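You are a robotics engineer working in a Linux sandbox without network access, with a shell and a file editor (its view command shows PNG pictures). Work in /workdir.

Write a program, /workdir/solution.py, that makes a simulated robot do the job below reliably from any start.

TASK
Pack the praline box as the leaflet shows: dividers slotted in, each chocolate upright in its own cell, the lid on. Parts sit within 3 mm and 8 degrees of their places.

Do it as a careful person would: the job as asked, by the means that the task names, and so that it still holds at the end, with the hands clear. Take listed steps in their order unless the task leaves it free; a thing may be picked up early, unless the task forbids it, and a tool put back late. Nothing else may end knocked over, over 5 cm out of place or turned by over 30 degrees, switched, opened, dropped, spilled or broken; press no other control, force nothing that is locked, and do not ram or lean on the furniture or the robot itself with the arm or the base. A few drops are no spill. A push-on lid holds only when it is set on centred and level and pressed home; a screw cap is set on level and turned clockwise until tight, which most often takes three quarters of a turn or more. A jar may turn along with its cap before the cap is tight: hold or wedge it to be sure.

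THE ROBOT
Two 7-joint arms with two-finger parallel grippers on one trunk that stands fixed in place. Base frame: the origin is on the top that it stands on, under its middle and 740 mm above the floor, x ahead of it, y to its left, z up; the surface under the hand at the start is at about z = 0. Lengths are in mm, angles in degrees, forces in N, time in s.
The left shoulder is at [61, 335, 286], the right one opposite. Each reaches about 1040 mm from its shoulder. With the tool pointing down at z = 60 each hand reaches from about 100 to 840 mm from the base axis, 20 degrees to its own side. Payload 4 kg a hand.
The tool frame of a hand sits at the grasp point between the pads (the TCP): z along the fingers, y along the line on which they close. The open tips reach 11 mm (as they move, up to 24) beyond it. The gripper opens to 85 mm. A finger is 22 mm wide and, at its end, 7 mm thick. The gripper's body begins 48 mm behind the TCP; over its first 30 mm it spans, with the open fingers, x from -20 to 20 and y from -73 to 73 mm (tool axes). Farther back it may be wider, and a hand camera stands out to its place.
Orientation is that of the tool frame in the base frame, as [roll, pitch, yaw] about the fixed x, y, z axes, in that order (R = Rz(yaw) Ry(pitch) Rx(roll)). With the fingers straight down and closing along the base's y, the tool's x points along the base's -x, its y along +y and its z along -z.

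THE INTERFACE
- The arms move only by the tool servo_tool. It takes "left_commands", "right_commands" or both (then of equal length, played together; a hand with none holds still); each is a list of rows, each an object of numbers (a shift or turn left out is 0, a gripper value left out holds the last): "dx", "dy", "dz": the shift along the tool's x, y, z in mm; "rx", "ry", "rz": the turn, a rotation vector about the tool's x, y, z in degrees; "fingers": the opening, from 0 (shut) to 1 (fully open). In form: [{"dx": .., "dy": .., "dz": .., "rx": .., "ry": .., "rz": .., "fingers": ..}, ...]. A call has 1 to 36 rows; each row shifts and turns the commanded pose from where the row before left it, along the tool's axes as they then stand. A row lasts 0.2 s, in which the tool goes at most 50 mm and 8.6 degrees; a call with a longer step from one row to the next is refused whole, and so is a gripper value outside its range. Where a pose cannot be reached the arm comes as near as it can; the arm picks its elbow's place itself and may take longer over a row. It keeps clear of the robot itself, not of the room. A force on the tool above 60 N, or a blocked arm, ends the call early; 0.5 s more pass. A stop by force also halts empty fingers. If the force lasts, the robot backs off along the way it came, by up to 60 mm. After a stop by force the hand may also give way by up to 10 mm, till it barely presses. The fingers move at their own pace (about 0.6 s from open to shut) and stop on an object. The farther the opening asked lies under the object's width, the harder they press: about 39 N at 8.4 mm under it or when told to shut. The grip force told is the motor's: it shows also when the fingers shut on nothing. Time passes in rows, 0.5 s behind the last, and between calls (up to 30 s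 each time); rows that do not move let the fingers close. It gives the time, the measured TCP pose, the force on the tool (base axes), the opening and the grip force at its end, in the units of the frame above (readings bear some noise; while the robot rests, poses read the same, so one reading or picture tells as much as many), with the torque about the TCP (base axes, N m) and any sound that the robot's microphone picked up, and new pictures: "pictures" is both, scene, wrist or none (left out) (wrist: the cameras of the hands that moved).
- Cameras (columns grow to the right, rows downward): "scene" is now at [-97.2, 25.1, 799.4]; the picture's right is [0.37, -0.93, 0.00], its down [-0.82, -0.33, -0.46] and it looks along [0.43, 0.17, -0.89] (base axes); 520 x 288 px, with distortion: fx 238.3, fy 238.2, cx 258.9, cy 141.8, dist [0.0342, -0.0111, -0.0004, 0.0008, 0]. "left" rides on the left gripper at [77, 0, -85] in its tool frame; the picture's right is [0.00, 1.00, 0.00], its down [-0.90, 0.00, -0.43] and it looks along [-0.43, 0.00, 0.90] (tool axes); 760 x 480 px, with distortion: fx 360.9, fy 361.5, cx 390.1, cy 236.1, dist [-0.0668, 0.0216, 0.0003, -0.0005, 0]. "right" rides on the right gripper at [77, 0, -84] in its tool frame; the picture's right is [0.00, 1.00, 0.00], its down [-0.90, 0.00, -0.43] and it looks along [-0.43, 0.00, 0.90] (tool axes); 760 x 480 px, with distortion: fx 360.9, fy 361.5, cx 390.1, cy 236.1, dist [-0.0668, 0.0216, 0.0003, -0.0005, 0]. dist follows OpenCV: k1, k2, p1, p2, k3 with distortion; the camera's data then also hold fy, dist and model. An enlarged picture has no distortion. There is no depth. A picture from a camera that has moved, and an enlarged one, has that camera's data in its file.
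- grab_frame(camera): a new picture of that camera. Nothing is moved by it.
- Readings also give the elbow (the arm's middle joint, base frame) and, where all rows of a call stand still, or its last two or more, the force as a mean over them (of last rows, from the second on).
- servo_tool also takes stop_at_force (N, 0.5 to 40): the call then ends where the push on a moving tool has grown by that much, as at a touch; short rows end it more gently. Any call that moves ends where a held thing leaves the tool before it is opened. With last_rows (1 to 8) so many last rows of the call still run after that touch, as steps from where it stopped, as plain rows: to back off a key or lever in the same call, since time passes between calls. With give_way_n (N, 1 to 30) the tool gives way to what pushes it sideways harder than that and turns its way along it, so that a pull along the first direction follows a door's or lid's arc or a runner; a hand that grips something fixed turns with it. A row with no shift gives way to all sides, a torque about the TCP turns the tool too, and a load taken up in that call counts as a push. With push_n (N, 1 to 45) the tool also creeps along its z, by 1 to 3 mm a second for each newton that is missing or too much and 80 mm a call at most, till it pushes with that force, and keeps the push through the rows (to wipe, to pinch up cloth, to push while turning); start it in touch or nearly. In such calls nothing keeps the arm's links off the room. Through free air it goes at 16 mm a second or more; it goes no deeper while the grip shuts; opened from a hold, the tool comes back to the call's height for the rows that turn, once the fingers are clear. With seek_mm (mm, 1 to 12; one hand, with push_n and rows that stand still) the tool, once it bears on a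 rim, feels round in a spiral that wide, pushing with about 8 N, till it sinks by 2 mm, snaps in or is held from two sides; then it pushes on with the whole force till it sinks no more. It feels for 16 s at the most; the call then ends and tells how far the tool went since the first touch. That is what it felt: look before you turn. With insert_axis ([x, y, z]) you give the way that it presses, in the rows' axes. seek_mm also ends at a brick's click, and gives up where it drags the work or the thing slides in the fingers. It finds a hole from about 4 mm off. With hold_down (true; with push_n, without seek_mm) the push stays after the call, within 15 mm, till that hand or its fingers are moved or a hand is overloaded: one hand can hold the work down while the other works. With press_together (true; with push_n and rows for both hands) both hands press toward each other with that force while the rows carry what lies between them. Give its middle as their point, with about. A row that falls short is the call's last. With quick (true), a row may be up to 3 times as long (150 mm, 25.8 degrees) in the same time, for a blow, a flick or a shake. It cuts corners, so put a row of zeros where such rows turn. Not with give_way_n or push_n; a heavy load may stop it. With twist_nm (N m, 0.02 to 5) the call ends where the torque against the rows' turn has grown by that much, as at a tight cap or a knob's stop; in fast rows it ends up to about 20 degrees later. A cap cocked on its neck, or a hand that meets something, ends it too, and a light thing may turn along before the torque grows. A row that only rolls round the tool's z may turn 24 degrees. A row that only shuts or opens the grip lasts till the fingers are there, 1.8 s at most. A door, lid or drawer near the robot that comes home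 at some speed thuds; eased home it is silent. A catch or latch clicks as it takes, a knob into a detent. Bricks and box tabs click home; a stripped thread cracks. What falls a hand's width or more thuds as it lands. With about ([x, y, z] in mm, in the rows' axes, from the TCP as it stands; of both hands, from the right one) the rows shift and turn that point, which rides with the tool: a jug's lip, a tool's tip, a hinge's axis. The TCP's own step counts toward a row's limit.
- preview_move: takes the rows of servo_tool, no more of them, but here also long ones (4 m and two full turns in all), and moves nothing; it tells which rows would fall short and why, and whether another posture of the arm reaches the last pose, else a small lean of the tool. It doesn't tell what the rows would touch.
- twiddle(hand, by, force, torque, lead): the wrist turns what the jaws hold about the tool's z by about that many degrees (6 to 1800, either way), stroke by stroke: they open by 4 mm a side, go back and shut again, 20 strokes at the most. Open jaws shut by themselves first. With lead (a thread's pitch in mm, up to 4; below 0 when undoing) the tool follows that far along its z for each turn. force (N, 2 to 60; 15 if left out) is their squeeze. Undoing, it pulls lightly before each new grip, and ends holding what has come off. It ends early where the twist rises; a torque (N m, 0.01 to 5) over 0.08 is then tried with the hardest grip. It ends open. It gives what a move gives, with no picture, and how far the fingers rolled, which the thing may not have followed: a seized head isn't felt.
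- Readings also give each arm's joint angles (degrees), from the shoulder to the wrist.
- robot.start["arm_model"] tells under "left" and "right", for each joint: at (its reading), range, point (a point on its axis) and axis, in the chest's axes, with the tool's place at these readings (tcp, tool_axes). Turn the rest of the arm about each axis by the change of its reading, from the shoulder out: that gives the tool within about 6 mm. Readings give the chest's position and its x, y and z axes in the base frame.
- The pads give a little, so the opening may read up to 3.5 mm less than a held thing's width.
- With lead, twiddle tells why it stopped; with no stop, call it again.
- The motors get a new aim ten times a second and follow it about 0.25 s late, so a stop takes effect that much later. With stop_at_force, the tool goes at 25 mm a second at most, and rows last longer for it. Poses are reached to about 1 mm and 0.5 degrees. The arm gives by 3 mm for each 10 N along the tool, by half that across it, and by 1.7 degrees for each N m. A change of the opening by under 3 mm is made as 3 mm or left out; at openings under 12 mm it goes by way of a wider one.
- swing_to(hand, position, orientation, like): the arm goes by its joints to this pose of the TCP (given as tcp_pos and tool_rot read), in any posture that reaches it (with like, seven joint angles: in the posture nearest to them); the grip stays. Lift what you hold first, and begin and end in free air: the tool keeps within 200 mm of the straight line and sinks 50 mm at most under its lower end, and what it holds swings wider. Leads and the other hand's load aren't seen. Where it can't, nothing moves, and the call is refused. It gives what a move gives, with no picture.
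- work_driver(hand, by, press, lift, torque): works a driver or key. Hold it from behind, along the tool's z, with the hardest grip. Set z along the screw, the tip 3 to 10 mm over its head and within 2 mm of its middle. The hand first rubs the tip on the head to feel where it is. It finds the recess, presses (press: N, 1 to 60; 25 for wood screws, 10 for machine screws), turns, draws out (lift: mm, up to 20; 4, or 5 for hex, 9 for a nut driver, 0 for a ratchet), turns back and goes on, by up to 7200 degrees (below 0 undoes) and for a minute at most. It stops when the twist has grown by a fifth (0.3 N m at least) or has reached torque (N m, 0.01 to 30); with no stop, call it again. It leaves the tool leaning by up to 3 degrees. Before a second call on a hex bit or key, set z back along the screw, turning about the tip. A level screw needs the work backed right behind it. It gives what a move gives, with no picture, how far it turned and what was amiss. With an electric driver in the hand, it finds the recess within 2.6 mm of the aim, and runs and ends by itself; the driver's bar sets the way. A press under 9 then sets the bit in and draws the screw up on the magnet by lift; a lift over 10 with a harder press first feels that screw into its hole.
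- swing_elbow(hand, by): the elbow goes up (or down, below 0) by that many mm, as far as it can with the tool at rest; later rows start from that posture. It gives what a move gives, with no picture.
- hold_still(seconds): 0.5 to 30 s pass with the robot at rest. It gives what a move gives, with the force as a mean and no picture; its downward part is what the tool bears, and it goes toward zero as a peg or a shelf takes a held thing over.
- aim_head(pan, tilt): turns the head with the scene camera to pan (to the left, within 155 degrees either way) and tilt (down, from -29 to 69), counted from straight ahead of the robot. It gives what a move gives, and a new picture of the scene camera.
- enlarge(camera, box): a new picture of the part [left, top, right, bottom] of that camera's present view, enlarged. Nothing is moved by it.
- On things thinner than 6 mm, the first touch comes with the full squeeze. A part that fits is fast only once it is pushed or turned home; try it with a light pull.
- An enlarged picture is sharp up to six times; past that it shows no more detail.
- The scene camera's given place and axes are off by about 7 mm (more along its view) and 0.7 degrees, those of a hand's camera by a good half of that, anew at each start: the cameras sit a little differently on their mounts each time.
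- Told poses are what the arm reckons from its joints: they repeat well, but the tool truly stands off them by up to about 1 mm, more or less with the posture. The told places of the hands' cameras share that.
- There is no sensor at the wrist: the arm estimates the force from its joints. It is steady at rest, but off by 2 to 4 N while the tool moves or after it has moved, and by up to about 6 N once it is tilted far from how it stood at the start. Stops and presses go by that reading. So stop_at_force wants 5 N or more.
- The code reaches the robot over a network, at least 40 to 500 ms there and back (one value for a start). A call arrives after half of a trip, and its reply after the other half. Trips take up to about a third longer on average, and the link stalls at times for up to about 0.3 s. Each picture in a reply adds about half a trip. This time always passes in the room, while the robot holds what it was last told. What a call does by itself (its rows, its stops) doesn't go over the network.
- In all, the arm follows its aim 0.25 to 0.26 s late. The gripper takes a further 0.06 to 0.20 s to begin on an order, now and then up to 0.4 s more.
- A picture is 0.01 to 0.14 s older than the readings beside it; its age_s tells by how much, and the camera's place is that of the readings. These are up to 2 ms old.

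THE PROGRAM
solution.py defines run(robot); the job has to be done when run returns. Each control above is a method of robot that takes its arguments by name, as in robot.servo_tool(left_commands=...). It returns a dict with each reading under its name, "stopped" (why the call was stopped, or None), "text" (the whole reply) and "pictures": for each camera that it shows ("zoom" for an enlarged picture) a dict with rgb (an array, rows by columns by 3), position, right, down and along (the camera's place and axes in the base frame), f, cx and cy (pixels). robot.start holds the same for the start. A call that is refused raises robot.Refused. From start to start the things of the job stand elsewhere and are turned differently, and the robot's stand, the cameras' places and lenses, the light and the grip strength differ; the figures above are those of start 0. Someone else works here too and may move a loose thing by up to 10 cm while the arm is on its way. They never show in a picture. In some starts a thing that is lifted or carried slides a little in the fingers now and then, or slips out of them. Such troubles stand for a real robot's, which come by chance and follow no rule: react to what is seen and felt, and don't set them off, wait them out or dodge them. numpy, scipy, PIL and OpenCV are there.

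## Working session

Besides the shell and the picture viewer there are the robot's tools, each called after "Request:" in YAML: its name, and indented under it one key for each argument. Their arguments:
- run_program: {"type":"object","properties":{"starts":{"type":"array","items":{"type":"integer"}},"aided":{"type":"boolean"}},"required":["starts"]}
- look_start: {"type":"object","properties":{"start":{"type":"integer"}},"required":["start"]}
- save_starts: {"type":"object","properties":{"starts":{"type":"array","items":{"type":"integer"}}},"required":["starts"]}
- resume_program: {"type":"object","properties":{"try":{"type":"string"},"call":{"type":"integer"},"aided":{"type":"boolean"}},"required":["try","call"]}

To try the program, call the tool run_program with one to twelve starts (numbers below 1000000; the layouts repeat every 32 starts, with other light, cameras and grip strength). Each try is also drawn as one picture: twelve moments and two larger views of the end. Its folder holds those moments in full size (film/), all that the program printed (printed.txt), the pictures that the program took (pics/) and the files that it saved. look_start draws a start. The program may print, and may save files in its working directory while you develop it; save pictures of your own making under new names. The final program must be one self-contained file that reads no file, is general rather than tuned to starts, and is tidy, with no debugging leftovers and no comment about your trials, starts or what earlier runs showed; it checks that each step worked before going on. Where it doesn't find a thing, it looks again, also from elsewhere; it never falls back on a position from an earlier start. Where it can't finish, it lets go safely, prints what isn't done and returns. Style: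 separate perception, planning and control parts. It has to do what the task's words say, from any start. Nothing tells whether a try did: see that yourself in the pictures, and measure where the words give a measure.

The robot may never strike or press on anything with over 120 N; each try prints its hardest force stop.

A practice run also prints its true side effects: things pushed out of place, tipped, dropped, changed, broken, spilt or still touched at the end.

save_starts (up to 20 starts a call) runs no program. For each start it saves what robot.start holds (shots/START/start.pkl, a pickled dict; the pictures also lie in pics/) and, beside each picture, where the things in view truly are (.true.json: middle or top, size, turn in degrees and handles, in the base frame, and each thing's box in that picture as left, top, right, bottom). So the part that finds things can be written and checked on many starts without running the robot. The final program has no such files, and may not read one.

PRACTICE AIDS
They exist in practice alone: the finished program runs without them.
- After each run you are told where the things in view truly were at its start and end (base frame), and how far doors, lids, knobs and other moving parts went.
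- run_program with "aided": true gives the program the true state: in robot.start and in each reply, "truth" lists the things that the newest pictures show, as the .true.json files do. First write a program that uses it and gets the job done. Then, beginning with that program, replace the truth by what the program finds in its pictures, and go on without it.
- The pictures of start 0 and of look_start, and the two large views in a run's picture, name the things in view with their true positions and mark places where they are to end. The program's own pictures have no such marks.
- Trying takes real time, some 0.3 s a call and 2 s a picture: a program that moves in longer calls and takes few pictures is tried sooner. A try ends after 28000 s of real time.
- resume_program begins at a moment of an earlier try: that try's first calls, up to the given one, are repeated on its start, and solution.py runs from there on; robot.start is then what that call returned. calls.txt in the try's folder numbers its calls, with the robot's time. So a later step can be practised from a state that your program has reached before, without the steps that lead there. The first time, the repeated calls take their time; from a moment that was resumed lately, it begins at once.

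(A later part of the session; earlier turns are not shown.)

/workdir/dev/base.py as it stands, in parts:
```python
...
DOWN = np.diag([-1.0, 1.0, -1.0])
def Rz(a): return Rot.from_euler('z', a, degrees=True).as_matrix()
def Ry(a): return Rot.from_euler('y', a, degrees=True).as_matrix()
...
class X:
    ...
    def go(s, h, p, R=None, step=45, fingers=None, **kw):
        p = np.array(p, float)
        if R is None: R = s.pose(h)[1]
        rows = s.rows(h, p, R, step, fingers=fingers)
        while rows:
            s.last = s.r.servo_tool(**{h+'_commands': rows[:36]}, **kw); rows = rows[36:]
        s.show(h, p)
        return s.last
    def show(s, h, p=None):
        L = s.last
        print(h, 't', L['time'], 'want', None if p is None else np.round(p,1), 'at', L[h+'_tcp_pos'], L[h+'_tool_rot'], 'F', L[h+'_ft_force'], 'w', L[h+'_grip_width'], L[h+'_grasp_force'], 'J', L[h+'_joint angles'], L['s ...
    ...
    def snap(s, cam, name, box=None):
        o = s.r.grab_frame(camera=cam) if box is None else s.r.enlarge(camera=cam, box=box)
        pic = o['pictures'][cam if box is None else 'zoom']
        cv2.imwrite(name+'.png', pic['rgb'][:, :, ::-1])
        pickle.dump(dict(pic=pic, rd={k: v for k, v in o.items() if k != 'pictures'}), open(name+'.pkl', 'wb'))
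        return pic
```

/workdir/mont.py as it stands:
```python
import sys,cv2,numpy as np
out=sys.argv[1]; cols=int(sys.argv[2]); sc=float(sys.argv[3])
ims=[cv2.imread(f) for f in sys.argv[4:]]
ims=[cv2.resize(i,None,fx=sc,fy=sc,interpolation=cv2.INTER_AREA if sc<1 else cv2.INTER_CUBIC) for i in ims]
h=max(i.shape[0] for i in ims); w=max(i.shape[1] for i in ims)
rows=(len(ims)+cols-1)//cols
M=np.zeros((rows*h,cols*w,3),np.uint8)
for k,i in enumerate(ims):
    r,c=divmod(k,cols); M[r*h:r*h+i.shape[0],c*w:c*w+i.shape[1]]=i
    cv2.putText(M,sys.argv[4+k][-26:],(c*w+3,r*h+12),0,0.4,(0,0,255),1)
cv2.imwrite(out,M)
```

View /workdir/v/a.png

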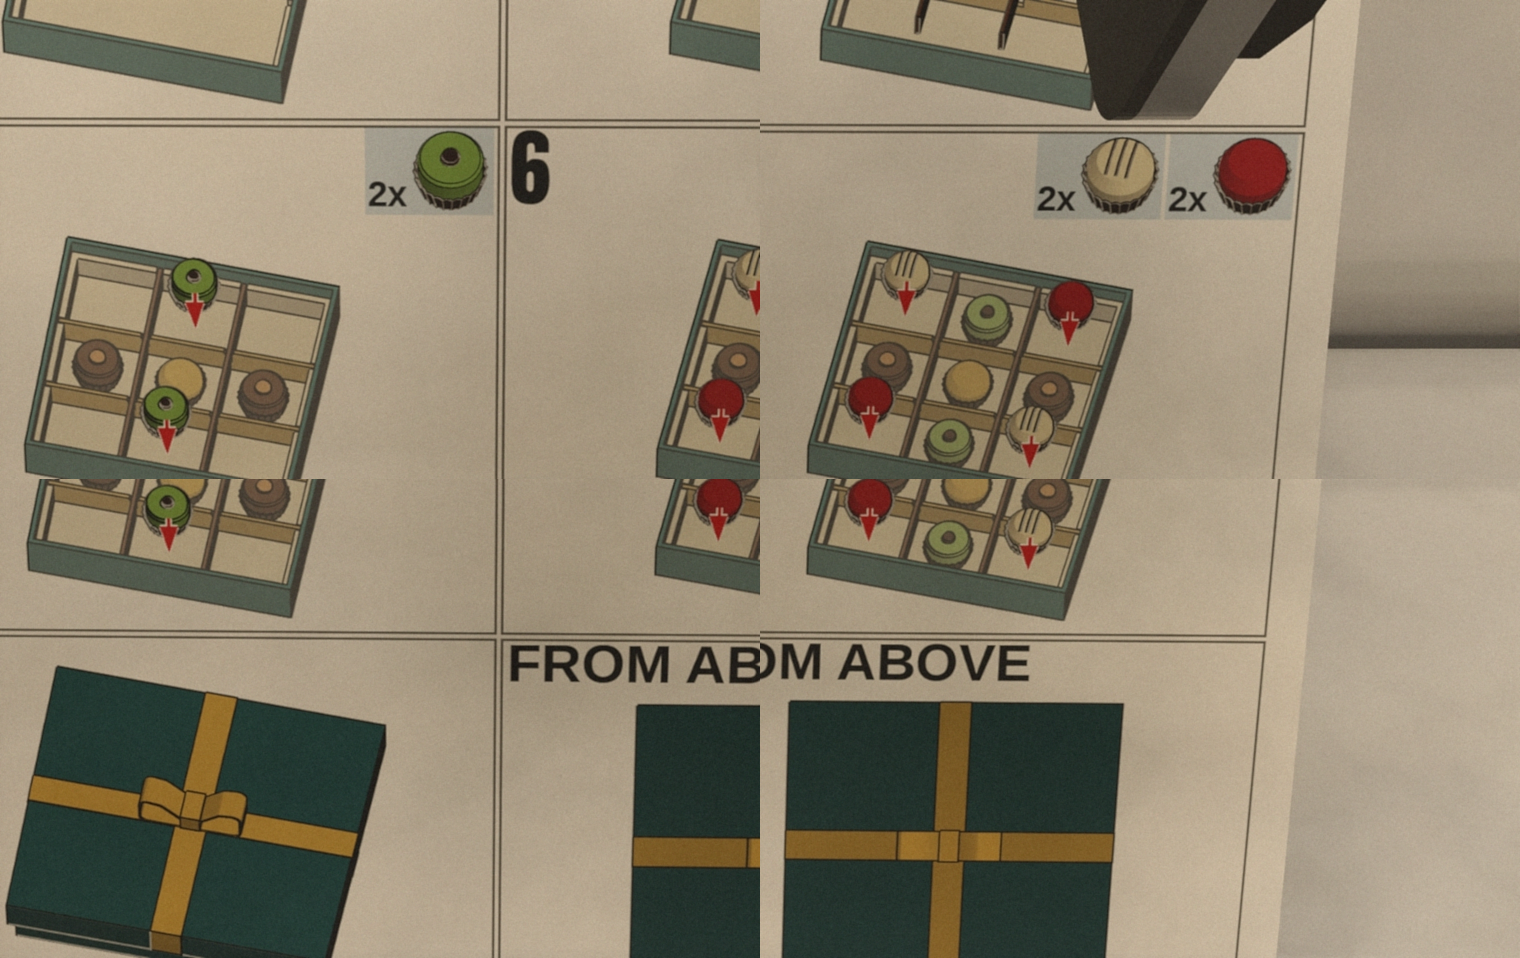

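View /workdir/v/b.png

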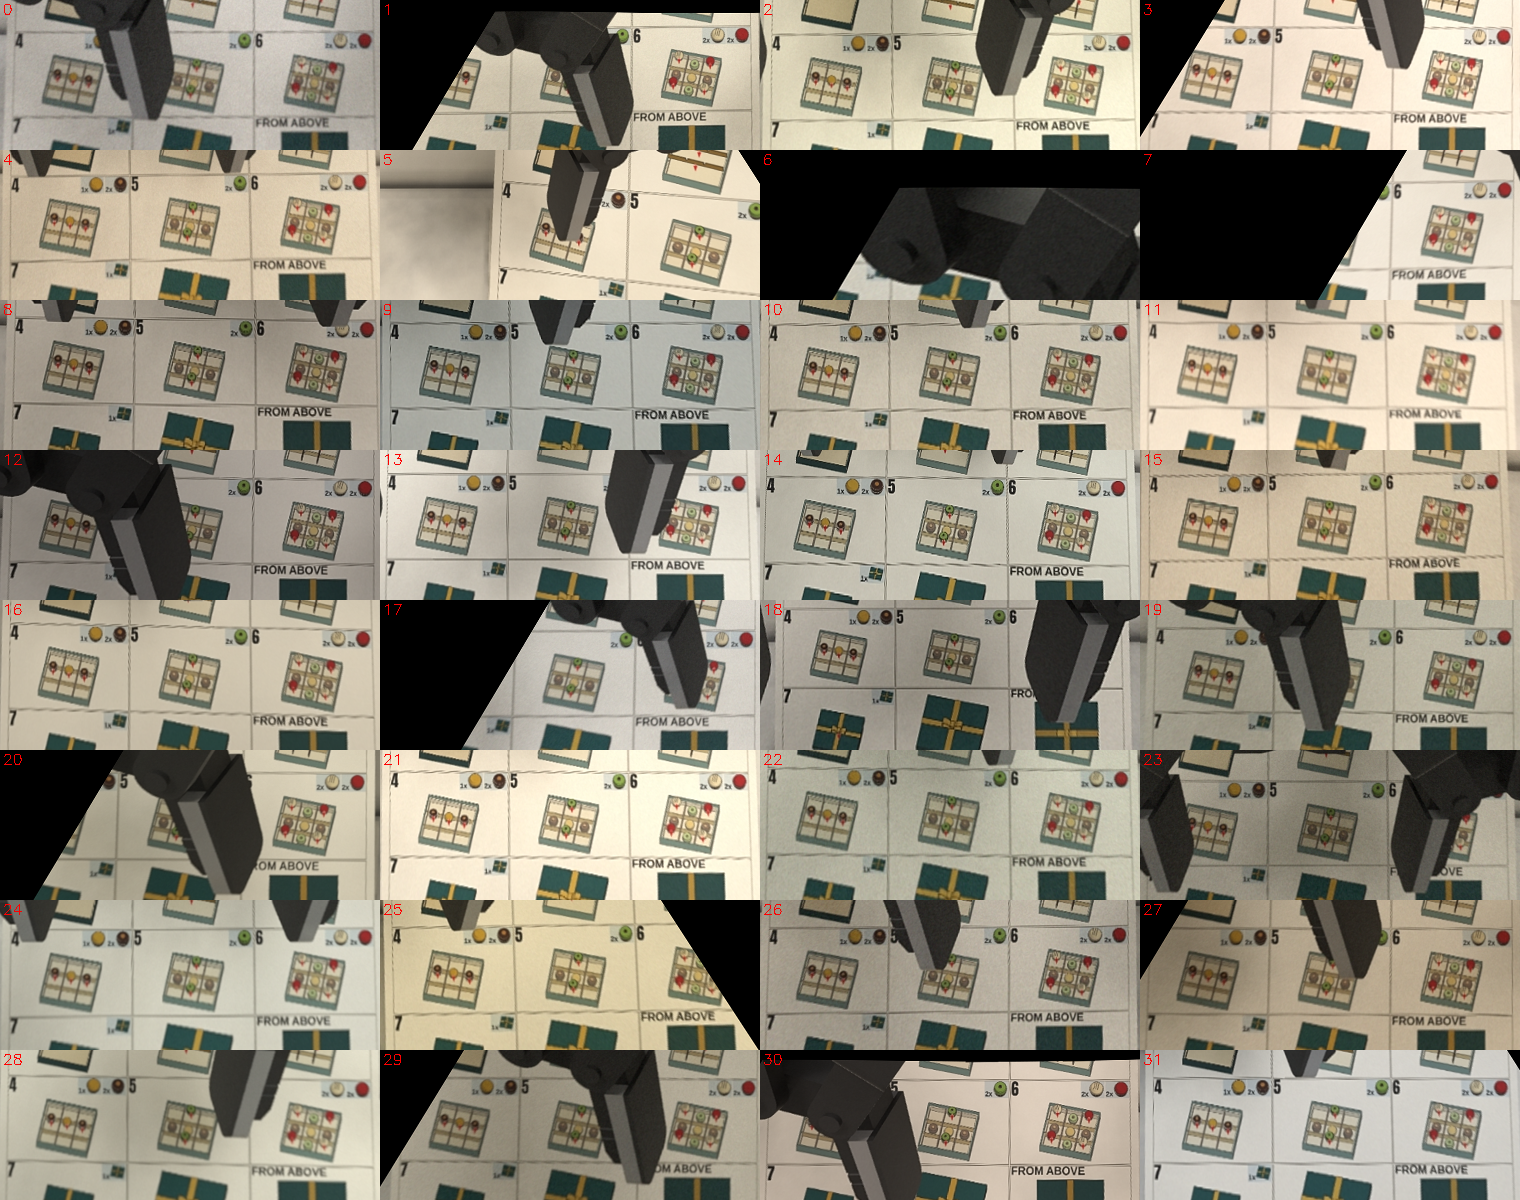

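```bash
cd /workdir; cat > dev/e3.py <<'E'
def run(robot):
    x = X(robot)
    x.go('right', [325, -100, 250], DOWN)
    x.go('left', [400, 400, 330], DOWN)
    x.go('right', [325, 35, 130], DOWN)
    def st(n=1,**kw):
        x.last = robot.servo_tool(right_commands=[kw]*n); L=x.last
        print(kw, n, L['time'], L['right_tcp_pos'], L['right_tool_rot'], L['right_ft_force'])
    st(dx=0.0); st(dx=0.0); st(5,dx=0.0)
    for k in ['dx','dy','dz']:
        for v in [0.3]*5+[-0.3]*7+[5,-5]: st(**{k:v})
    for v in [0.15]*4+[-0.15]*6+[3,-3]: st(rz=v)
    print(x.last['text'])
    print(robot.preview_move(right_commands=[dict(dx=600.)]))
    o=robot.swing_elbow(hand='right', by=200); print(o['text'])
    o=robot.hold_still(seconds=1); print(o['text'])
E
cat dev/base.py dev/e3.py > solution.py
```

```text
(no output)
```

Request:
run_program:
  starts: [4]
  aided: true

```text
start 4: the program ran to its end; ended at 65 s after 63 calls; force stops 0; side effects: none; picture: runs/006_start4/film.png
truly, at the start (base frame, mm): long divider strip middle [159.0, 318.0, 22.0], turned -82.0 degrees; long divider strip middle [192.0, 323.0, 22.0], turned -82.0 degrees; short divider strip middle [225.0, 328.0, 22.0], turned -82.0 degrees; short divider strip middle [257.0, 333.0, 22.0], turned -82.0 degrees; ribboned lid middle [359.0, 348.0, 38.0], turned -82.0 degrees; cherry bonbon middle [261.0, -226.0, 16.0], turned -64.0 degrees; pistachio praline middle [330.0, -370.0, 16.0], turned -24.0 degrees; white truffle middle [296.0, -298.0, 16.0], turned 16.0 degrees; hazelnut praline middle [368.0, -264.0, 16.0], turned 56.0 degrees; foil bonbon middle [402.0, -336.0, 16.0], turned 96.0 degrees; hazelnut praline middle [333.0, -191.0, 16.0], turned 136.0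 degrees; white truffle middle [232.0, -328.0, 16.0], turned 176.0 degrees; pistachio praline middle [267.0, -400.0, 16.0], turned -144.0 degrees; cherry bonbon middle [198.0, -256.0, 16.0], turned -104.0 degrees; praline leaflet middle [622.0, 18.0, 133.0], turned -91.0 degrees; praline box middle [325.0, 35.0, 34.0], turned -90.0 degrees
truly, at the end (base frame, mm): long divider strip middle [159.0, 318.0, 22.0], turned -82.0 degrees; long divider strip middle [192.0, 323.0, 22.0], turned -82.0 degrees; short divider strip middle [225.0, 328.0, 22.0], turned -82.0 degrees; short divider strip middle [257.0, 333.0, 22.0], turned -82.0 degrees; ribboned lid middle [359.0, 348.0, 38.0], turned -82.0 degrees; cherry bonbon middle [261.0, -226.0, 16.0], turned -64.0 degrees; pistachio praline middle [330.0, -370.0, 16.0], turned -24.0 degrees; white truffle middle [296.0, -298.0, 16.0], turned 16.0 degrees; hazelnut praline middle [368.0, -264.0, 16.0], turned 56.0 degrees; foil bonbon middle [402.0, -336.0, 16.0], turned 96.0 degrees; hazelnut praline middle [333.0, -191.0, 16.0], turned 136.0 degrees; white truffle middle [232.0, -328.0, 16.0], turned 176.0 degrees; pistachio praline middle [267.0, -400.0, 16.0], turned -144.0 degrees; cherry bonbon middle [198.0, -256.0, 16.0], turned -104.0 degrees; praline box middle [325.0, 35.0, 34.0], turned -90.0 degrees; packing jig middle [325.0, 35.0, 13.0], turned -90.0 degrees
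 23.0], 'yaw': 96.0, 'tilt': 0, 'foot_top_z': [4.0, 27.0]}, {'name': 'hazelnut praline', 'centre': [333.0, -191.0, 16.0], 'size': [29.0, 29.0, 23.0], 'yaw': 136.0, 'tilt': 0, 'foot_top_z': [4.0, 27.0]}, {'name': 'white truffle', 'centre': [232.0, -328.0, 16.0], 'size': [29.0, 29.0, 23.0], 'yaw': 176.0, 'tilt': 0, 'foot_top_z': [4.0, 27.0]}, {'name': 'pistachio praline', 'centre': [267.0, -400.0, 16.0], 'size': [29.0, 29.0, 23.0], 'yaw': -144.0, 'tilt': 0, 'foot_top_z': [4.0, 27.0]}, {'name': 'cherry bonbon', 'centre': [198.0, -256.0, 16.0], 'size': [29.0, 29.0, 23.0], 'yaw': -104.0, 'tilt': 0, 'foot_top_z': [4.0, 27.0]}, {'name': 'praline box', 'centre': [325.0, 35.0, 34.0], 'size': [157.0, 145.0, 32.0], 'yaw': -90.0, 'tilt': 0, 'foot_top_z': [18.0, 50.0]}, {'name': 'packing jig', 'centre': [325.0, 35.0, 13.0], 'size': [240.0, 220.0, 26.0], 'yaw': -90.0, 'tilt': 0, 'foot_top_z': [0.0, 26.0]}], 'pictures': {}}
time: 62.7
left_tcp_pos: [399.9, 400.2, 330.5]
left_tool_rot: [-179.9, 0.0, -180.0]
left_ft_force: [0.6, 0.0, -0.7]
left_ft_torque: [0.13, -0.15, 0.14]
left_grip_width: 85.1
left_grasp_force: 0.0
left_joint angles: [-67.6, 15.5, -70.4, 95.0, 14.8, 80.0, 175.3]
left_elbow: [92.1, 433.0, 692.9]
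right_tcp_pos: [327.2, -41.5, 195.6]
right_tool_rot: [179.6, -0.1, 179.9]
right_ft_force: [0.0, -0.8, -0.4]
right_ft_torque: [0.25, 0.01, -0.07]
right_grip_width: 85.1
right_grasp_force: 0.1
right_joint angles: [175.5, -38.8, 102.7, 107.8, 41.0, 67.9, 92.6]
right_elbow: [318.9, -337.1, 617.0]
right hand out of reach, approached as far as the arm can: row 1
chest position: [-0.1, -0.1, 285.7]
chest axes: [[1.0, 0.0, 0.0], [0.0, 1.0, 0.0], [0.0, 0.0, 1.0]]
head pan, tilt: [-4.2, 65.9]
time: 64.4
left_tcp_pos: [399.9, 400.2, 330.5]
left_tool_rot: [-179.9, 0.0, -180.0]
left_ft_force: [0.6, 0.0, -0.7]
left_mean force: [0.57, 0.07, -0.67]
left_ft_torque: [0.11, -0.14, 0.13]
left_grip_width: 85.1
left_grasp_force: 0.0
left_joint angles: [-67.7, 15.5, -70.4, 95.0, 14.8, 80.0, 175.3]
left_elbow: [91.9, 432.1, 693.0]
right_tcp_pos: [327.2, -41.6, 195.5]
right_tool_rot: [179.6, -0.1, 179.9]
right_ft_force: [-0.4, -0.8, -0.4]
right_mean force: [-0.27, -0.75, -0.4]
right_ft_torque: [0.25, -0.04, -0.07]
right_grip_width: 85.1
right_grasp_force: 0.0
right_joint angles: [175.4, -38.9, 102.6, 107.9, 41.1, 67.9, 92.6]
right_elbow: [320.0, -337.0, 617.0]
chest position: [-0.1, -0.1, 285.7]
chest axes: [[1.0, 0.0, 0.0], [0.0, 1.0, 0.0], [0.0, 0.0, 1.0]]
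head pan, tilt: [-4.2, 65.9]
```

```bash
cd /workdir; cat $(ls -d runs/* | tail -1)/printed.txt | cut -c1-1500 | head -75
```

```text
right t 2.2 want [ 325. -100.  250.] at [324.6, -99.8, 249.6] [-179.9, 0.1, 179.9] F [0.0, -1.3, -0.4] w 85.1 0.0 J [159.5, -27.3, 96.9, 108.8, 29.1, 70.3, 107.5] None
left t 5.0 want [400. 400. 330.] at [399.4, 400.7, 330.6] [-179.9, 0.1, -180.0] F [-0.8, 0.4, -1.1] w 85.1 0.0 J [-68.1, 15.5, -70.7, 95.1, 14.7, 79.9, 175.5] None
right t 6.9 want [325.  35. 130.] at [325.4, -38.0, 193.9] [179.7, -0.1, -179.7] F [-1.1, -1.4, -0.3] w 85.1 0.0 J [175.2, -47.2, 93.2, 107.7, 49.0, 75.4, 83.9] None
{'dx': 0.0} 1 7.8 [325.4, -38.1, 194.1] [179.7, -0.1, -179.7] [-1.1, -1.6, -0.4]
{'dx': 0.0} 1 8.7 [325.4, -38.1, 194.0] [179.7, -0.1, -179.7] [-1.1, -1.5, -0.4]
{'dx': 0.0} 5 10.4 [325.4, -38.1, 194.0] [179.7, -0.1, -179.7] [-1.1, -1.4, -0.4]
{'dx': 0.3} 1 11.3 [325.4, -38.1, 194.0] [179.7, -0.1, -179.7] [-1.0, -1.3, -0.4]
{'dx': 0.3} 1 12.2 [324.3, -37.8, 194.3] [179.7, -0.1, -179.7] [-0.1, -1.9, 0.7]
{'dx': 0.3} 1 13.1 [324.3, -37.8, 194.3] [179.7, -0.1, -179.7] [-0.3, -2.0, 0.9]
{'dx': 0.3} 1 14.1 [324.4, -37.8, 194.2] [179.7, -0.1, -179.7] [-0.9, -2.3, 1.0]
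{'dx': 0.3} 1 15.0 [323.3, -37.6, 194.2] [179.7, -0.1, -179.7] [-0.5, -1.7, 0.0]
{'dx': -0.3} 1 16.0 [323.3, -37.6, 194.1] [179.7, -0.1, -179.7] [-0.4, -1.7, 0.0]
{'dx': -0.3} 1 16.9 [324.7, -37.9, 194.2] [179.7, -0.1, -179.7] [-1.6, -1.7, 0.1]
{'dx': -0.3} 1 17.8 [324.7, -37.9, 194.3] [179.7, -0.1, -179.7] [-1.5, -1.8, 0.0]
{'dx': -0.3} 1 18.7 [324.7, -37.9, 194.3] [179.7, -0.1, -179.7] [-1.6, -1.7, 0.0]
{'dx': -0.3} 1 19.6 [325.6, -38.1, 194.2] [179.7, -0.1, -179.7] [-1.8, -0.4, 0.1]
{'dx': -0.3} 1 20.5 [325.5, -38.1, 194.2] [179.7, -0.1, -179.7] [-1.9, -0.5, 0.2]
{'dx': -0.3} 1 21.4 [325.5, -38.1, 194.2] [179.7, -0.1, -179.7] [-1.8, -0.6, 0.1]
{'dx': 5} 1 22.3 [320.8, -38.5, 194.4] [179.7, -0.1, -179.8] [-0.4, -2.2, -0.3]
{'dx': -5} 1 23.2 [325.5, -38.6, 194.2] [179.7, -0.1, -179.8] [-0.4, -0.5, -0.5]
{'dy': 0.3} 1 24.2 [325.4, -38.4, 194.3] [179.7, -0.1, -179.7] [-0.5, -0.5, -0.5]
{'dy': 0.3} 1 25.1 [325.6, -38.0, 194.3] [179.7, -0.1, -179.7] [0.3, -0.6, -0.1]
{'dy': 0.3} 1 26.0 [325.6, -38.0, 194.3] [179.7, -0.1, -179.7] [0.1, -0.5, 0.1]
{'dy': 0.3} 1 27.6 [325.8, -36.7, 194.2] [179.7, -0.1, 179.8] [-0.1, -0.4, -0.8]
{'dy': 0.3} 1 28.6 [325.9, -36.7, 194.2] [179.7, -0.1, 179.8] [-0.2, -0.5, -0.9]
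{'dy': -0.3} 1 29.5 [325.9, -36.7, 194.2] [179.7, -0.1, 179.8] [-0.2, -0.5, -0.9]
{'dy': -0.3} 1 30.4 [325.8, -37.5, 194.5] [179.6, -0.1, 179.8] [-1.5, 0.0, -0.4]
{'dy': -0.3} 1 31.4 [324.9, -37.4, 193.9] [179.7, -0.1, 179.8] [-1.6, -1.1, -1.3]
{'dy': -0.3} 1 33.0 [325.9, -37.7, 193.9] [179.7, -0.1, 179.8] [-0.3, 0.0, -0.4]
{'dy': -0.3} 1 33.9 [325.8, -37.6, 193.8] [179.7, -0.1, 179.8] [-0.3, -0.1, -0.3]
{'dy': -0.3} 1 34.8 [325.8, -37.6, 193.9] [179.7, -0.1, 179.8] [-0.1, -0.1, -0.3]
{'dy': -0.3} 1 35.7 [325.7, -38.6, 193.8] [179.7, -0.1, 179.8] [-0.4, -0.1, -1.3]
{'dy': 5} 1 36.6 [326.8, -36.8, 195.0] [179.6, -0.1, 179.7] [0.2, -2.2, -2.3]
{'dy': -5} 1 37.5 [326.6, -41.4, 195.0] [179.6, -0.1, 179.7] [0.4, -0.5, -0.8]
{'dz': 0.3} 1 38.4 [326.6, -41.4, 195.0] [179.7, -0.1, 179.8] [0.4, -0.5, -1.0]
{'dz': 0.3} 1 39.3 [326.7, -41.1, 194.0] [179.7, -0.1, 179.8] [1.1, 0.0, 0.3]
{'dz': 0.3} 1 40.2 [326.7, -41.2, 194.1] [179.7, -0.1, 179.8] [1.2, -0.1, 0.2]
{'dz': 0.3} 1 41.1 [326.7, -41.2, 194.1] [179.7, -0.1, 179.8] [1.3, -0.1, 0.2]
{'dz': 0.3} 1 42.1 [326.7, -41.2, 194.1] [179.7, -0.1, 179.8] [1.2, 0.0, 0.3]
{'dz': -0.3} 1 43.0 [326.7, -41.2, 194.1] [179.7, -0.1, 179.8] [1.2, -0.1, 0.4]
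{'dz': -0.3} 1 43.9 [326.7, -41.2, 194.1] [179.7, -0.1, 179.8] [1.2, -0.1, 0.4]
{'dz': -0.3} 1 44.8 [326.7, -41.2, 194.1] [179.7, -0.1, 179.8] [1.3, 0.0, 0.2]
{'dz': -0.3} 1 45.7 [326.7, -41.2, 194.1] [179.7, -0.1, 179.8] [1.2, 0.0, 0.5]
{'dz': -0.3} 1 46.6 [326.7, -41.3, 195.0] [179.7, -0.1, 179.8] [0.2, -1.5, -1.2]
{'dz': -0.3} 1 47.5 [326.7, -41.3, 194.9] [179.7, -0.1, 179.8] [0.2, -1.5, -1.0]
{'dz': -0.3} 1 48.5 [326.7, -41.3, 194.9] [179.7, -0.1, 179.8] [0.2, -1.5, -1.1]
{'dz': 5} 1 49.4 [327.0, -41.3, 190.5] [179.7, -0.1, 179.8] [-0.3, -0.6, 0.1]
{'dz': -5} 1 50.3 [326.7, -41.3, 195.5] [179.7, -0.1, 179.7] [0.6, -0.9, 0.3]
{'rz': 0.15} 1 51.2 [326.7, -41.2, 195.4] [179.7, -0.1, 179.8] [0.5, -0.9, 0.2]
{'rz': 0.15} 1 52.1 [326.7, -41.2, 195.4] [179.7, -0.1, 179.8] [0.6, -0.9, 0.3]
{'rz': 0.15} 1 53.0 [326.6, -41.2, 195.3] [179.7, -0.1, 179.3] [1.1, -1.1, -0.3]
{'rz': 0.15} 1 53.9 [326.7, -41.2, 195.4] [179.7, -0.1, 179.3] [1.1, -1.0, -0.3]
{'rz': -0.15} 1 54.8 [326.7, -41.2, 195.3] [179.7, -0.1, 179.3] [1.1, -1.1, -0.3]
{'rz': -0.15} 1 55.8 [326.7, -41.2, 195.3] [179.7, -0.1, 179.3] [1.1, -1.0, -0.3]
{'rz': -0.15} 1 56.7 [326.7, -41.2, 195.3] [179.7, -0.1, 179.8] [1.0, -1.2, 0.2]
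{'rz': -0.15} 1 57.6 [326.7, -41.2, 195.3] [179.7, -0.1, 179.8] [1.0, -1.3, 0.3]
{'rz': -0.15} 1 58.5 [326.7, -41.2, 195.3] [179.7, -0.1, 179.8] [1.0, -1.3, 0.3]
{'rz': -0.15} 1 59.4 [326.7, -41.2, 195.3] [179.7, -0.1, -179.7] [-0.4, -1.1, 0.2]
{'rz': 3} 1 60.4 [326.5, -41.1, 195.1] [179.7, -0.1, 177.4] [0.9, 0.8, -1.1]
{'rz': -3} 1 61.3 [326.8, -41.2, 195.1] [179.6, -0.1, 179.9] [-0.4, -0.1, 0.4]
time: 61.3
left_tcp_pos: [399.9, 400.2, 330.5]
left_tool_rot: [-179.9, 0.0, -180.0]
left_ft_force: [0.6, 0.1, -0.7]
left_ft_torque: [0.1, -0.15, 0.13]
left_grip_width: 85.1
left_grasp_force: 0.0
left_joint angles: [-67.7, 15.5, -70.4, 95.0, 14.8, 80.0, 175.3]
left_elbow: [91.8, 432.0, 693.0]
right_tcp_pos: [326.8, -41.2, 195.1]
right_tool_rot: [179.6, -0.1, 179.9]
right_ft_force: [-0.4, -0.1, 0.4]
right_ft_torque: [0.04, -0.12, -0.14]
right_grip_width: 85.1
right_grasp_force: 0.0
```

```bash
cd /workdir; cat >> dev/base.py <<'E'

class Kin:
    def __init__(s, start, h):
        m = start['arm_model'][h]
        C = np.array(start['chest axes']).T; c = np.array(start['chest position'])
        s.at = np.array(m['at']); s.rng = np.array(m['range'])
        s.pt = np.array(m['point']) @ C.T + c; s.ax = np.array(m['axis']) @ C.T
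        s.ax /= np.linalg.norm(s.ax, axis=1)[:, None]
        s.tcp = C @ np.array(m['tcp']) + c; s.R = C @ np.array(m['tool_axes']).T
        s.sg = np.sign(s.ax[0][2])
    def fk(s, q):
        Rs = Rot.from_rotvec(s.ax * np.radians(np.asarray(q) - s.at)[:, None]).as_matrix()
        R = np.eye(3); t = np.zeros(3); P = []; A = []
        for i in range(7):
            P.append(R @ s.pt[i] + t); A.append(R @ s.ax[i])
            t = t + R @ (s.pt[i] - Rs[i] @ s.pt[i]); R = R @ Rs[i]
        return R @ s.tcp + t, R @ s.R, np.array(P), np.array(A)
    def ik(s, p, R):
        w = np.asarray(p) - 310 * R[:, 2]
        q = np.array([s.sg * np.degrees(np.arctan2(w[1] - s.pt[0][1], w[0] - s.pt[0][0])), 25, 0, 100, 0, 55, 0.])
        R0 = s.fk(q)[1]; a7 = s.fk(q)[3][6]
        q[6] = np.degrees(Rot.from_matrix(R @ R0.T).as_rotvec() @ a7)
        for _ in range(40):
            t, Rq, P, A = s.fk(q)
            e = np.r_[p - t, 300 * Rot.from_matrix(R @ Rq.T).as_rotvec()]
            if np.linalg.norm(e) < 0.05: break
            J = np.vstack([np.cross(A, t - P).T, 300 * A.T]); J[:, 2] = 0
            d = np.degrees(J.T @ np.linalg.solve(J @ J.T + 25 * np.eye(6), e))
            q += d * min(1, 20 / np.abs(d).max())
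        q[6] = (q[6] + 180) % 360 - 180
        return q, np.linalg.norm(e)
def swing(x, h, p, R):
    k = Kin(x.r.start if 'arm_model' in x.r.start else x.m, h); q, e = k.ik(np.array(p, float), R)
    try:
        x.last = x.r.swing_to(hand=h, position=[float(v) for v in p], orientation=Rot.from_matrix(R).as_euler('xyz', degrees=True).tolist(), like=q.tolist())
    except x.r.Refused as err:
        print('refused', err)
    print('ik', np.round(q, 1), round(e, 2)); x.show(h, np.array(p))
E
cat > dev/t1.py <<'E'
exec(open('dev/base.py').read())
for s in [0,4,5,31]:
    st=pickle.load(open(f'shots/{s}/start.pkl','rb'))
    for h in ['left','right']:
        k=Kin(st,h)
        t,R,P,A=k.fk(st[h+'_joint angles'])
        print(h,st[h+'_joint angles'],t.round(1),st[h+'_tcp_pos'])
        t,R,P,A=k.fk(np.zeros(7))
        if s==0: print(t.round(1),R.round(3),P.round(1),A.round(3),sep='\n')
        print([ (a.round(1),round(b,2)) for a,b in [k.ik(np.array([325,35,100.]),Rz(y)@DOWN) for y in (0,90)]])
E
python3 dev/t1.py
```

```text
left [10.4, 13.0, 41.8, 101.0, -9.2, 69.5, -146.1] [406.1 477.3 274.2] [406.3, 477.6, 274.3]
[  60.2  328.4 1330.4]
[[-1. -0.  0.]
 [ 0. -1.  0.]
 [ 0.  0.  1.]]
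[[  60.1  329.8  157.5]
 [  60.1  335.2  285.8]
 [  60.   341.5  496.2]
 [  60.1  335.2  706.6]
 [  60.2  328.7  915. ]
 [  60.2  328.6 1020.9]
 [  60.2  328.4 1188.4]]
[[ 0.  0. -1.]
 [ 0.  1.  0.]
 [ 0. -0.  1.]
 [ 0.  1. -0.]
 [ 0.  0.  1.]
 [ 0.  1. -0.]
 [ 0.  0.  1.]]
[(array([ 47.8,  28.5,   0. , 113. ,  -0. ,  38.5, 132.1]), np.float64(0.0)), (array([ 47.8,  28.5,   0. , 113. ,  -0. ,  38.5,  42.2]), np.float64(0.0))]
right [49.9, 24.2, 0.7, 71.5, -0.3, 84.2, 130.7] [374.7  40.  328.8] [374.3, 40.1, 329.0]
[  59.8 -328.8 1330.4]
[[-1. -0.  0.]
 [ 0. -1. -0.]
 [ 0. -0.  1.]]
[[  59.9 -330.2  157.5]
 [  59.9 -335.6  285.8]
 [  59.9 -342.   496.3]
 [  59.9 -335.6  706.6]
 [  59.9 -329.2  915. ]
 [  59.9 -329.  1020.9]
 [  59.9 -328.9 1188.4]]
[[ 0.  0.  1.]
 [ 0.  1.  0.]
 [-0. -0. -1.]
 [ 0.  1.  0.]
 [-0. -0. -1.]
 [ 0.  1.  0.]
 [-0.  0. -1.]]
[(array([ 53.9,  33.7,   0. , 102.4,   0. ,  43.9, 126.1]), np.float64(0.04)), (array([  53.9,   33.7,    0. ,  102.4,    0. ,   43.9, -143.9]), np.float64(0.04))]
left [14.6, 35.1, -26.3, 61.5, 14.7, 86.5, 142.4] [537.4  78.6 303.9] [537.8, 78.6, 304.3]
[(array([ 47.8,  28.5,   0. , 113. ,   0. ,  38.5, 132.1]), np.float64(0.0)), (array([ 47.8,  28.5,   0. , 113. ,   0. ,  38.5,  42.1]), np.float64(0.0))]
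right [113.3, -37.5, 75.2, 96.0, 36.2, 94.1, 141.3] [ 409.7 -356.8  340.1] [410.1, -356.9, 340.1]
[(array([ 53.8,  33.6,   0. , 102.4,   0. ,  43.9, 126.2]), np.float64(0.04)), (array([  53.8,   33.6,    0. ,  102.4,    0. ,   43.9, -143.8]), np.float64(0.04))]
left [50.8, 37.4, 9.5, 56.5, -5.8, 86.4, 137.2] [452.1 -84.1 289.9] [452.2, -83.7, 290.0]
[(array([ 47.9,  28.5,   0. , 113. ,  -0. ,  38.5, 132.1]), np.float64(0.0)), (array([ 47.9,  28.5,   0. , 113. ,  -0. ,  38.5,  42.1]), np.float64(0.0))]
right [-56.2, 24.9, 24.3, 81.7, -10.3, 75.6, -98.9] [ 208.8 -781.9  277.5] [208.5, -781.8, 277.6]
[(array([ 53.9,  33.6,   0. , 102.5,  -0. ,  43.9, 126.1]), np.float64(0.04)), (array([  53.9,   33.6,    0. ,  102.5,   -0. ,   43.9, -143.9]), np.float64(0.04))]
left [38.9, 29.9, -2.2, 55.4, 1.1, 94.7, 139.3] [459.5  -7.  367.4] [459.6, -7.2, 366.9]
[(array([ 47.8,  28.5,   0. , 113. ,  -0. ,  38.5, 132.1]), np.float64(0.0)), (array([ 47.9,  28.5,   0. , 113. ,  -0. ,  38.5,  42.1]), np.float64(0.0))]
right [-72.3, 23.5, 26.9, 78.3, -10.6, 80.6, -81.0] [  64.2 -801.9  309. ] [64.0, -801.8, 308.4]
[(array([ 53.9,  33.7,   0. , 102.5,  -0. ,  43.9, 126.2]), np.float64(0.04)), (array([  53.8,   33.7,    0. ,  102.5,   -0. ,   43.9, -143.8]), np.float64(0.04))]
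```

```bash
cd /workdir; cat > dev/e4.py <<'E'
def run(robot):
    x = X(robot)
    swing(x,'right', [330, -480, 300], Rz(0)@DOWN)
    for i,(p,yaw,tl) in enumerate([([335,35,150],0,0),([325,45,150],90,0),([315,35,150],180,0),([325,25,150],270,0),([365,75,230],0,0),([345,-15,100],0,0),([300,35,120],0,-25),([345,35,130],0,20)]):
        swing(x,'left', p, Rz(yaw)@Ry(tl)@DOWN)
        x.snap('left', f'b{i}')
        if i==0:
            x.snap('left', 'z0', [200,150,327,230]); x.snap('left', 'z1', [327,260,454,340]); x.snap('left', 'z2', [327,50,454,130])
    swing(x,'left', [400, 520, 300], DOWN)
    swing(x,'right', [225, 250, 130], Rz(8)@DOWN)
    swing(x,'right', [290, 330, 110], Rz(8)@DOWN)
    x.snap('right','s0')
    x.snap('right','s0z',[500,30,690,150])
    swing(x,'right', [190, 320, 70], Rz(8)@Ry(-20)@DOWN)
    x.snap('right','s1')
    x.snap('right','s1z',[300,100,490,220])
    swing(x,'right', [210, 325, 90], Rz(98)@DOWN)
    x.snap('right','s2')
    swing(x,'right', [310, 340, 80], Rz(8)@Ry(-20)@DOWN)
    x.snap('right','s3')
    x.snap('right','s3z',[290,200,490,326])
    swing(x,'right', [330, -100, 200], DOWN)
    swing(x,'right', [350, -290, 80], Rz(30)@Ry(-15)@DOWN)
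    x.snap('right','c0')
    x.snap('right','c0z',[200,100,580,340])
    print(x.last['text'])
E
cat dev/base.py dev/e4.py > solution.py
```

```text
(no output)
```

Request:
run_program:
  starts: [4]
  aided: true

```text
start 4: the program ran to its end; ended at 143 s after 37 calls; force stops 0; side effects: none; picture: runs/007_start4/film.png
truly, at the start (base frame, mm): long divider strip middle [159.0, 318.0, 22.0], turned -82.0 degrees; long divider strip middle [192.0, 323.0, 22.0], turned -82.0 degrees; short divider strip middle [225.0, 328.0, 22.0], turned -82.0 degrees; short divider strip middle [257.0, 333.0, 22.0], turned -82.0 degrees; ribboned lid middle [359.0, 348.0, 38.0], turned -82.0 degrees; cherry bonbon middle [261.0, -226.0, 16.0], turned -64.0 degrees; pistachio praline middle [330.0, -370.0, 16.0], turned -24.0 degrees; white truffle middle [296.0, -298.0, 16.0], turned 16.0 degrees; hazelnut praline middle [368.0, -264.0, 16.0], turned 56.0 degrees; foil bonbon middle [402.0, -336.0, 16.0], turned 96.0 degrees; hazelnut praline middle [333.0, -191.0, 16.0], turned 136.0 degrees; white truffle middle [232.0, -328.0, 16.0], turned 176.0 degrees; pistachio praline middle [267.0, -400.0, 16.0], turned -144.0 degrees; cherry bonbon middle [198.0, -256.0, 16.0], turned -104.0 degrees; praline leaflet middle [622.0, 18.0, 133.0], turned -91.0 degrees; praline box middle [325.0, 35.0, 34.0], turned -90.0 degrees
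truly, at the end (base frame, mm): long divider strip middle [159.0, 318.0, 22.0], turned -82.0 degrees; long divider strip middle [192.0, 323.0, 22.0], turned -82.0 degrees; short divider strip middle [225.0, 328.0, 22.0], turned -82.0 degrees; short divider strip middle [257.0, 333.0, 22.0], turned -82.0 degrees; ribboned lid middle [359.0, 348.0, 38.0], turned -82.0 degrees; cherry bonbon middle [261.0, -226.0, 16.0], turned -64.0 degrees; pistachio praline middle [330.0, -370.0, 16.0], turned -24.0 degrees; white truffle middle [296.0, -298.0, 16.0], turned 16.0 degrees; hazelnut praline middle [368.0, -264.0, 16.0], turned 56.0 degrees; foil bonbon middle [402.0, -336.0, 16.0], turned 96.0 degrees; hazelnut praline middle [333.0, -191.0, 16.0], turned 136.0 degrees; white truffle middle [232.0, -328.0, 16.0], turned 176.0 degrees; pistachio praline middle [267.0, -400.0, 16.0], turned -144.0 degrees; cherry bonbon middle [198.0, -256.0, 16.0], turned -104.0 degrees; praline tray middle [314.0, -289.0, 6.0], turned -64.0 degrees; praline box middle [325.0, 35.0, 34.0], turned -90.0 degrees
 -12.7, 66.4, 149.7] None
ik [ -29.4   12.     0.    94.2   -0.    73.8 -150.6] 0.0
left t 80.3 want [400 520 300] at [400.2, 520.1, 300.0] [-179.8, 0.1, 180.0] F [0.0, -2.5, 0.7] w 85.1 0.0 J [-27.7, 12.0, 2.4, 94.2, -0.7, 73.8, -149.8] None
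ik [ 74.   48.4   0.   65.1   0.   66.5 114. ] 0.04
right t 94.4 want [225 250 130] at [224.9, 249.8, 129.4] [-179.9, 0.2, -172.3] F [0.8, -0.9, 0.9] w 85.1 0.1 J [72.4, 48.6, -3.5, 65.1, 3.2, 66.4, 111.7] None
ik [ 70.7  66.7   0.   29.3   0.   84.  117.3] 0.0
right t 96.8 want [290 330 110] at [290.4, 330.0, 110.0] [-179.9, 0.1, -171.8] F [-0.7, -0.8, -0.6] w 85.1 0.1 J [70.3, 66.8, -1.9, 29.0, 1.9, 84.2, 116.9] None
refused it found no way there; nothing moved
ik [87.6 58.2  0.  59.5 22.7 60.5 89.4] 0.0
right t 96.8 want [190 320  70] at [290.4, 330.0, 110.0] [-179.9, 0.1, -171.8] F [-0.7, -0.8, -0.6] w 85.1 0.1 J [70.3, 66.8, -1.9, 29.0, 1.9, 84.2, 116.9] None
ik [  77.    61.5    0.    44.5    0.    74.  -159. ] 0.0
right t 113.2 want [210 325  90] at [210.3, 325.2, 89.8] [-179.9, 0.1, -81.9] F [1.9, -1.2, 0.7] w 85.1 0.0 J [77.9, 61.4, 2.8, 44.8, -2.5, 73.7, -157.8] None
ik [ 77.4  63.1   0.   46.5  20.8  64.6 102.6] 0.0
right t 127.4 want [310 340  80] at [310.4, 340.2, 80.2] [180.0, 19.9, -172.3] F [-0.7, -0.5, -0.6] w 85.1 0.1 J [76.8, 63.3, -1.6, 46.1, 22.2, 65.2, 101.8] None
ik [ 40.2  13.8   0.  112.2   0.   54.  139.8] 0.0
right t 131.8 want [ 330 -100  200] at [329.6, -100.1, 199.9] [-179.8, 0.2, -179.9] F [0.5, 0.3, 0.0] w 85.1 0.0 J [37.7, 13.9, -3.5, 112.3, 1.4, 53.9, 138.3] None
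ik [ -0.3  19.4   0.  145.7 -76.    7.7 -74.7] 0.03
right t 141.8 want [ 350 -290   80] at [349.6, -290.4, 80.2] [-179.9, 15.2, -149.9] F [1.0, 0.5, -1.8] w 85.1 0.0 J [-23.6, 22.4, -29.3, 145.2, -108.9, -4.1, -43.0] None
time: 141.8
left_tcp_pos: [400.2, 519.9, 300.0]
left_tool_rot: [-179.8, 0.1, 180.0]
left_ft_force: [0.0, -2.3, 0.6]
left_ft_torque: [0.4, -0.14, 0.12]
left_grip_width: 85.1
left_grasp_force: 0.0
left_joint angles: [-27.6, 12.0, 2.4, 94.2, -0.8, 73.8, -149.8]
left_elbow: [135.0, 376.1, 697.0]
right_tcp_pos: [349.6, -290.4, 80.2]
right_tool_rot: [-179.9, 15.2, -149.9]
right_ft_force: [1.0, 0.5, -1.8]
right_ft_torque: [0.1, 0.17, 0.01]
right_grip_width: 85.1
right_grasp_force: 0.0
right_joint angles: [-23.6, 22.4, -29.3, 145.2, -108.9, -4.1, -43.0]
right_elbow: [202.1, -399.0, 676.0]
chest position: [-0.1, -0.1, 285.7]
chest axes: [[1.0, 0.0, 0.0], [0.0, 1.0, 0.0], [0.0, 0.0, 1.0]]
head pan, tilt: [-4.2, 65.9]
```

```bash
cd /workdir; d=$(ls -d runs/* | tail -1); head -36 $d/printed.txt | cut -c1-220; cd $d; python3 /workdir/mont.py /workdir/v/a.png 2 1 b0.png z0.png z1.png z2.png;  python3 /workdir/mont.py /workdir/v/b.png 2 1 s0.png s0z.png s1.png s1z.png s2.png s3.png
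```

```text
ik [ -29.3    1.3    0.   106.6    0.    72.  -150.7] 0.01
right t 15.4 want [ 330 -480  300] at [330.2, -480.1, 300.5] [-179.9, 0.2, -179.8] F [-0.7, 0.0, -1.6] w 85.1 0.0 J [-10.7, 0.7, 19.0, 107.2, -0.3, 71.9, -150.0] None
ik [ 46.8  23.9   0.  108.3  -0.   47.8 133.2] 0.01
left t 18.4 want [335  35 150] at [334.7, 34.8, 149.6] [179.9, 0.1, -179.7] F [0.1, -0.9, 0.1] w 85.1 0.0 J [47.1, 23.9, 0.1, 108.3, 0.2, 47.8, 132.6] None
ik [ 46.8  22.4   0.  110.9  -0.   46.8  43.1] 0.01
left t 25.1 want [325  45 150] at [325.2, 45.0, 150.2] [-180.0, 0.1, -90.1] F [-1.0, -0.4, 0.7] w 85.1 0.0 J [46.1, 22.4, -0.9, 110.8, 0.5, 46.9, 42.7] None
ik [ 48.9  22.4   0.  110.7  -0.   46.8 -49. ] 0.01
left t 30.9 want [315  35 150] at [315.1, 35.2, 149.6] [179.8, 0.0, 0.0] F [-0.9, -2.6, -0.5] w 85.1 0.0 J [49.0, 22.4, 0.2, 110.9, -0.3, 46.5, -48.6] None
ik [  48.8   23.9    0.   108.2   -0.    47.9 -138.8] 0.01
left t 36.6 want [325  25 150] at [324.9, 24.5, 149.7] [179.9, -0.1, 90.0] F [-0.8, -1.4, 0.9] w 85.1 0.1 J [50.7, 23.9, 2.4, 108.2, -1.1, 47.8, -137.8] None
ik [ 39.7  16.7   0.  101.6  -0.   61.7 140.3] 0.03
left t 51.8 want [365  75 230] at [364.9, 75.6, 229.9] [-179.7, 0.0, -180.0] F [-1.2, -2.2, -0.6] w 85.1 0.0 J [39.3, 16.5, -0.3, 101.9, -0.1, 61.4, 140.4] None
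ik [ 50.2  33.3   0.  103.2   0.   43.5 129.7] 0.04
left t 53.9 want [345 -15 100] at [345.2, -15.5, 99.8] [179.9, 0.0, -179.9] F [-0.6, -2.6, 0.1] w 85.1 0.1 J [49.7, 33.5, -0.9, 103.0, 0.8, 43.7, 128.9] None
ik [ 69.4  22.4   0.  128.2  51.5  30.4  65.2] 0.02
left t 58.4 want [300  35 120] at [300.1, 34.8, 119.7] [180.0, 25.0, 179.8] F [-0.1, -0.7, -0.7] w 85.1 0.0 J [69.4, 22.5, -0.2, 128.2, 51.8, 30.4, 65.0] None
ik [ 36.9  36.4   0.   93.9 -12.9  66.5 150.1] 0.0
left t 63.9 want [345  35 130] at [345.3, 35.1, 130.1] [179.8, -19.7, -179.9] F [-1.7, -1.6, 1.5] w 85.1 0.2 J [37.1, 36.4, 0.1, 93.9, -12.7, 66.4, 149.7] None
ik [ -29.4   12.     0.    94.2   -0.    73.8 -150.6] 0.0
left t 80.3 want [400 520 300] at [400.2, 520.1, 300.0] [-179.8, 0.1, 180.0] F [0.0, -2.5, 0.7] w 85.1 0.0 J [-27.7, 12.0, 2.4, 94.2, -0.7, 73.8, -149.8] None
ik [ 74.   48.4   0.   65.1   0.   66.5 114. ] 0.04
right t 94.4 want [225 250 130] at [224.9, 249.8, 129.4] [-179.9, 0.2, -172.3] F [0.8, -0.9, 0.9] w 85.1 0.1 J [72.4, 48.6, -3.5, 65.1, 3.2, 66.4, 111.7] None
ik [ 70.7  66.7   0.   29.3   0.   84.  117.3] 0.0
right t 96.8 want [290 330 110] at [290.4, 330.0, 110.0] [-179.9, 0.1, -171.8] F [-0.7, -0.8, -0.6] w 85.1 0.1 J [70.3, 66.8, -1.9, 29.0, 1.9, 84.2, 116.9] None
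refused it found no way there; nothing moved
ik [87.6 58.2  0.  59.5 22.7 60.5 89.4] 0.0
right t 96.8 want [190 320  70] at [290.4, 330.0, 110.0] [-179.9, 0.1, -171.8] F [-0.7, -0.8, -0.6] w 85.1 0.1 J [70.3, 66.8, -1.9, 29.0, 1.9, 84.2, 116.9] None
ik [  77.    61.5    0.    44.5    0.    74.  -159. ] 0.0
right t 113.2 want [210 325  90] at [210.3, 325.2, 89.8] [-179.9, 0.1, -81.9] F [1.9, -1.2, 0.7] w 85.1 0.0 J [77.9, 61.4, 2.8, 44.8, -2.5, 73.7, -157.8] None
ik [ 77.4  63.1   0.   46.5  20.8  64.6 102.6] 0.0
right t 127.4 want [310 340  80] at [310.4, 340.2, 80.2] [180.0, 19.9, -172.3] F [-0.7, -0.5, -0.6] w 85.1 0.1 J [76.8, 63.3, -1.6, 46.1, 22.2, 65.2, 101.8] None
ik [ 40.2  13.8   0.  112.2   0.   54.  139.8] 0.0
right t 131.8 want [ 330 -100  200] at [329.6, -100.1, 199.9] [-179.8, 0.2, -179.9] F [0.5, 0.3, 0.0] w 85.1 0.0 J [37.7, 13.9, -3.5, 112.3, 1.4, 53.9, 138.3] None
ik [ -0.3  19.4   0.  145.7 -76.    7.7 -74.7] 0.03
right t 141.8 want [ 350 -290   80] at [349.6, -290.4, 80.2] [-179.9, 15.2, -149.9] F [1.0, 0.5, -1.8] w 85.1 0.0 J [-23.6, 22.4, -29.3, 145.2, -108.9, -4.1, -43.0] None
time: 141.8
```

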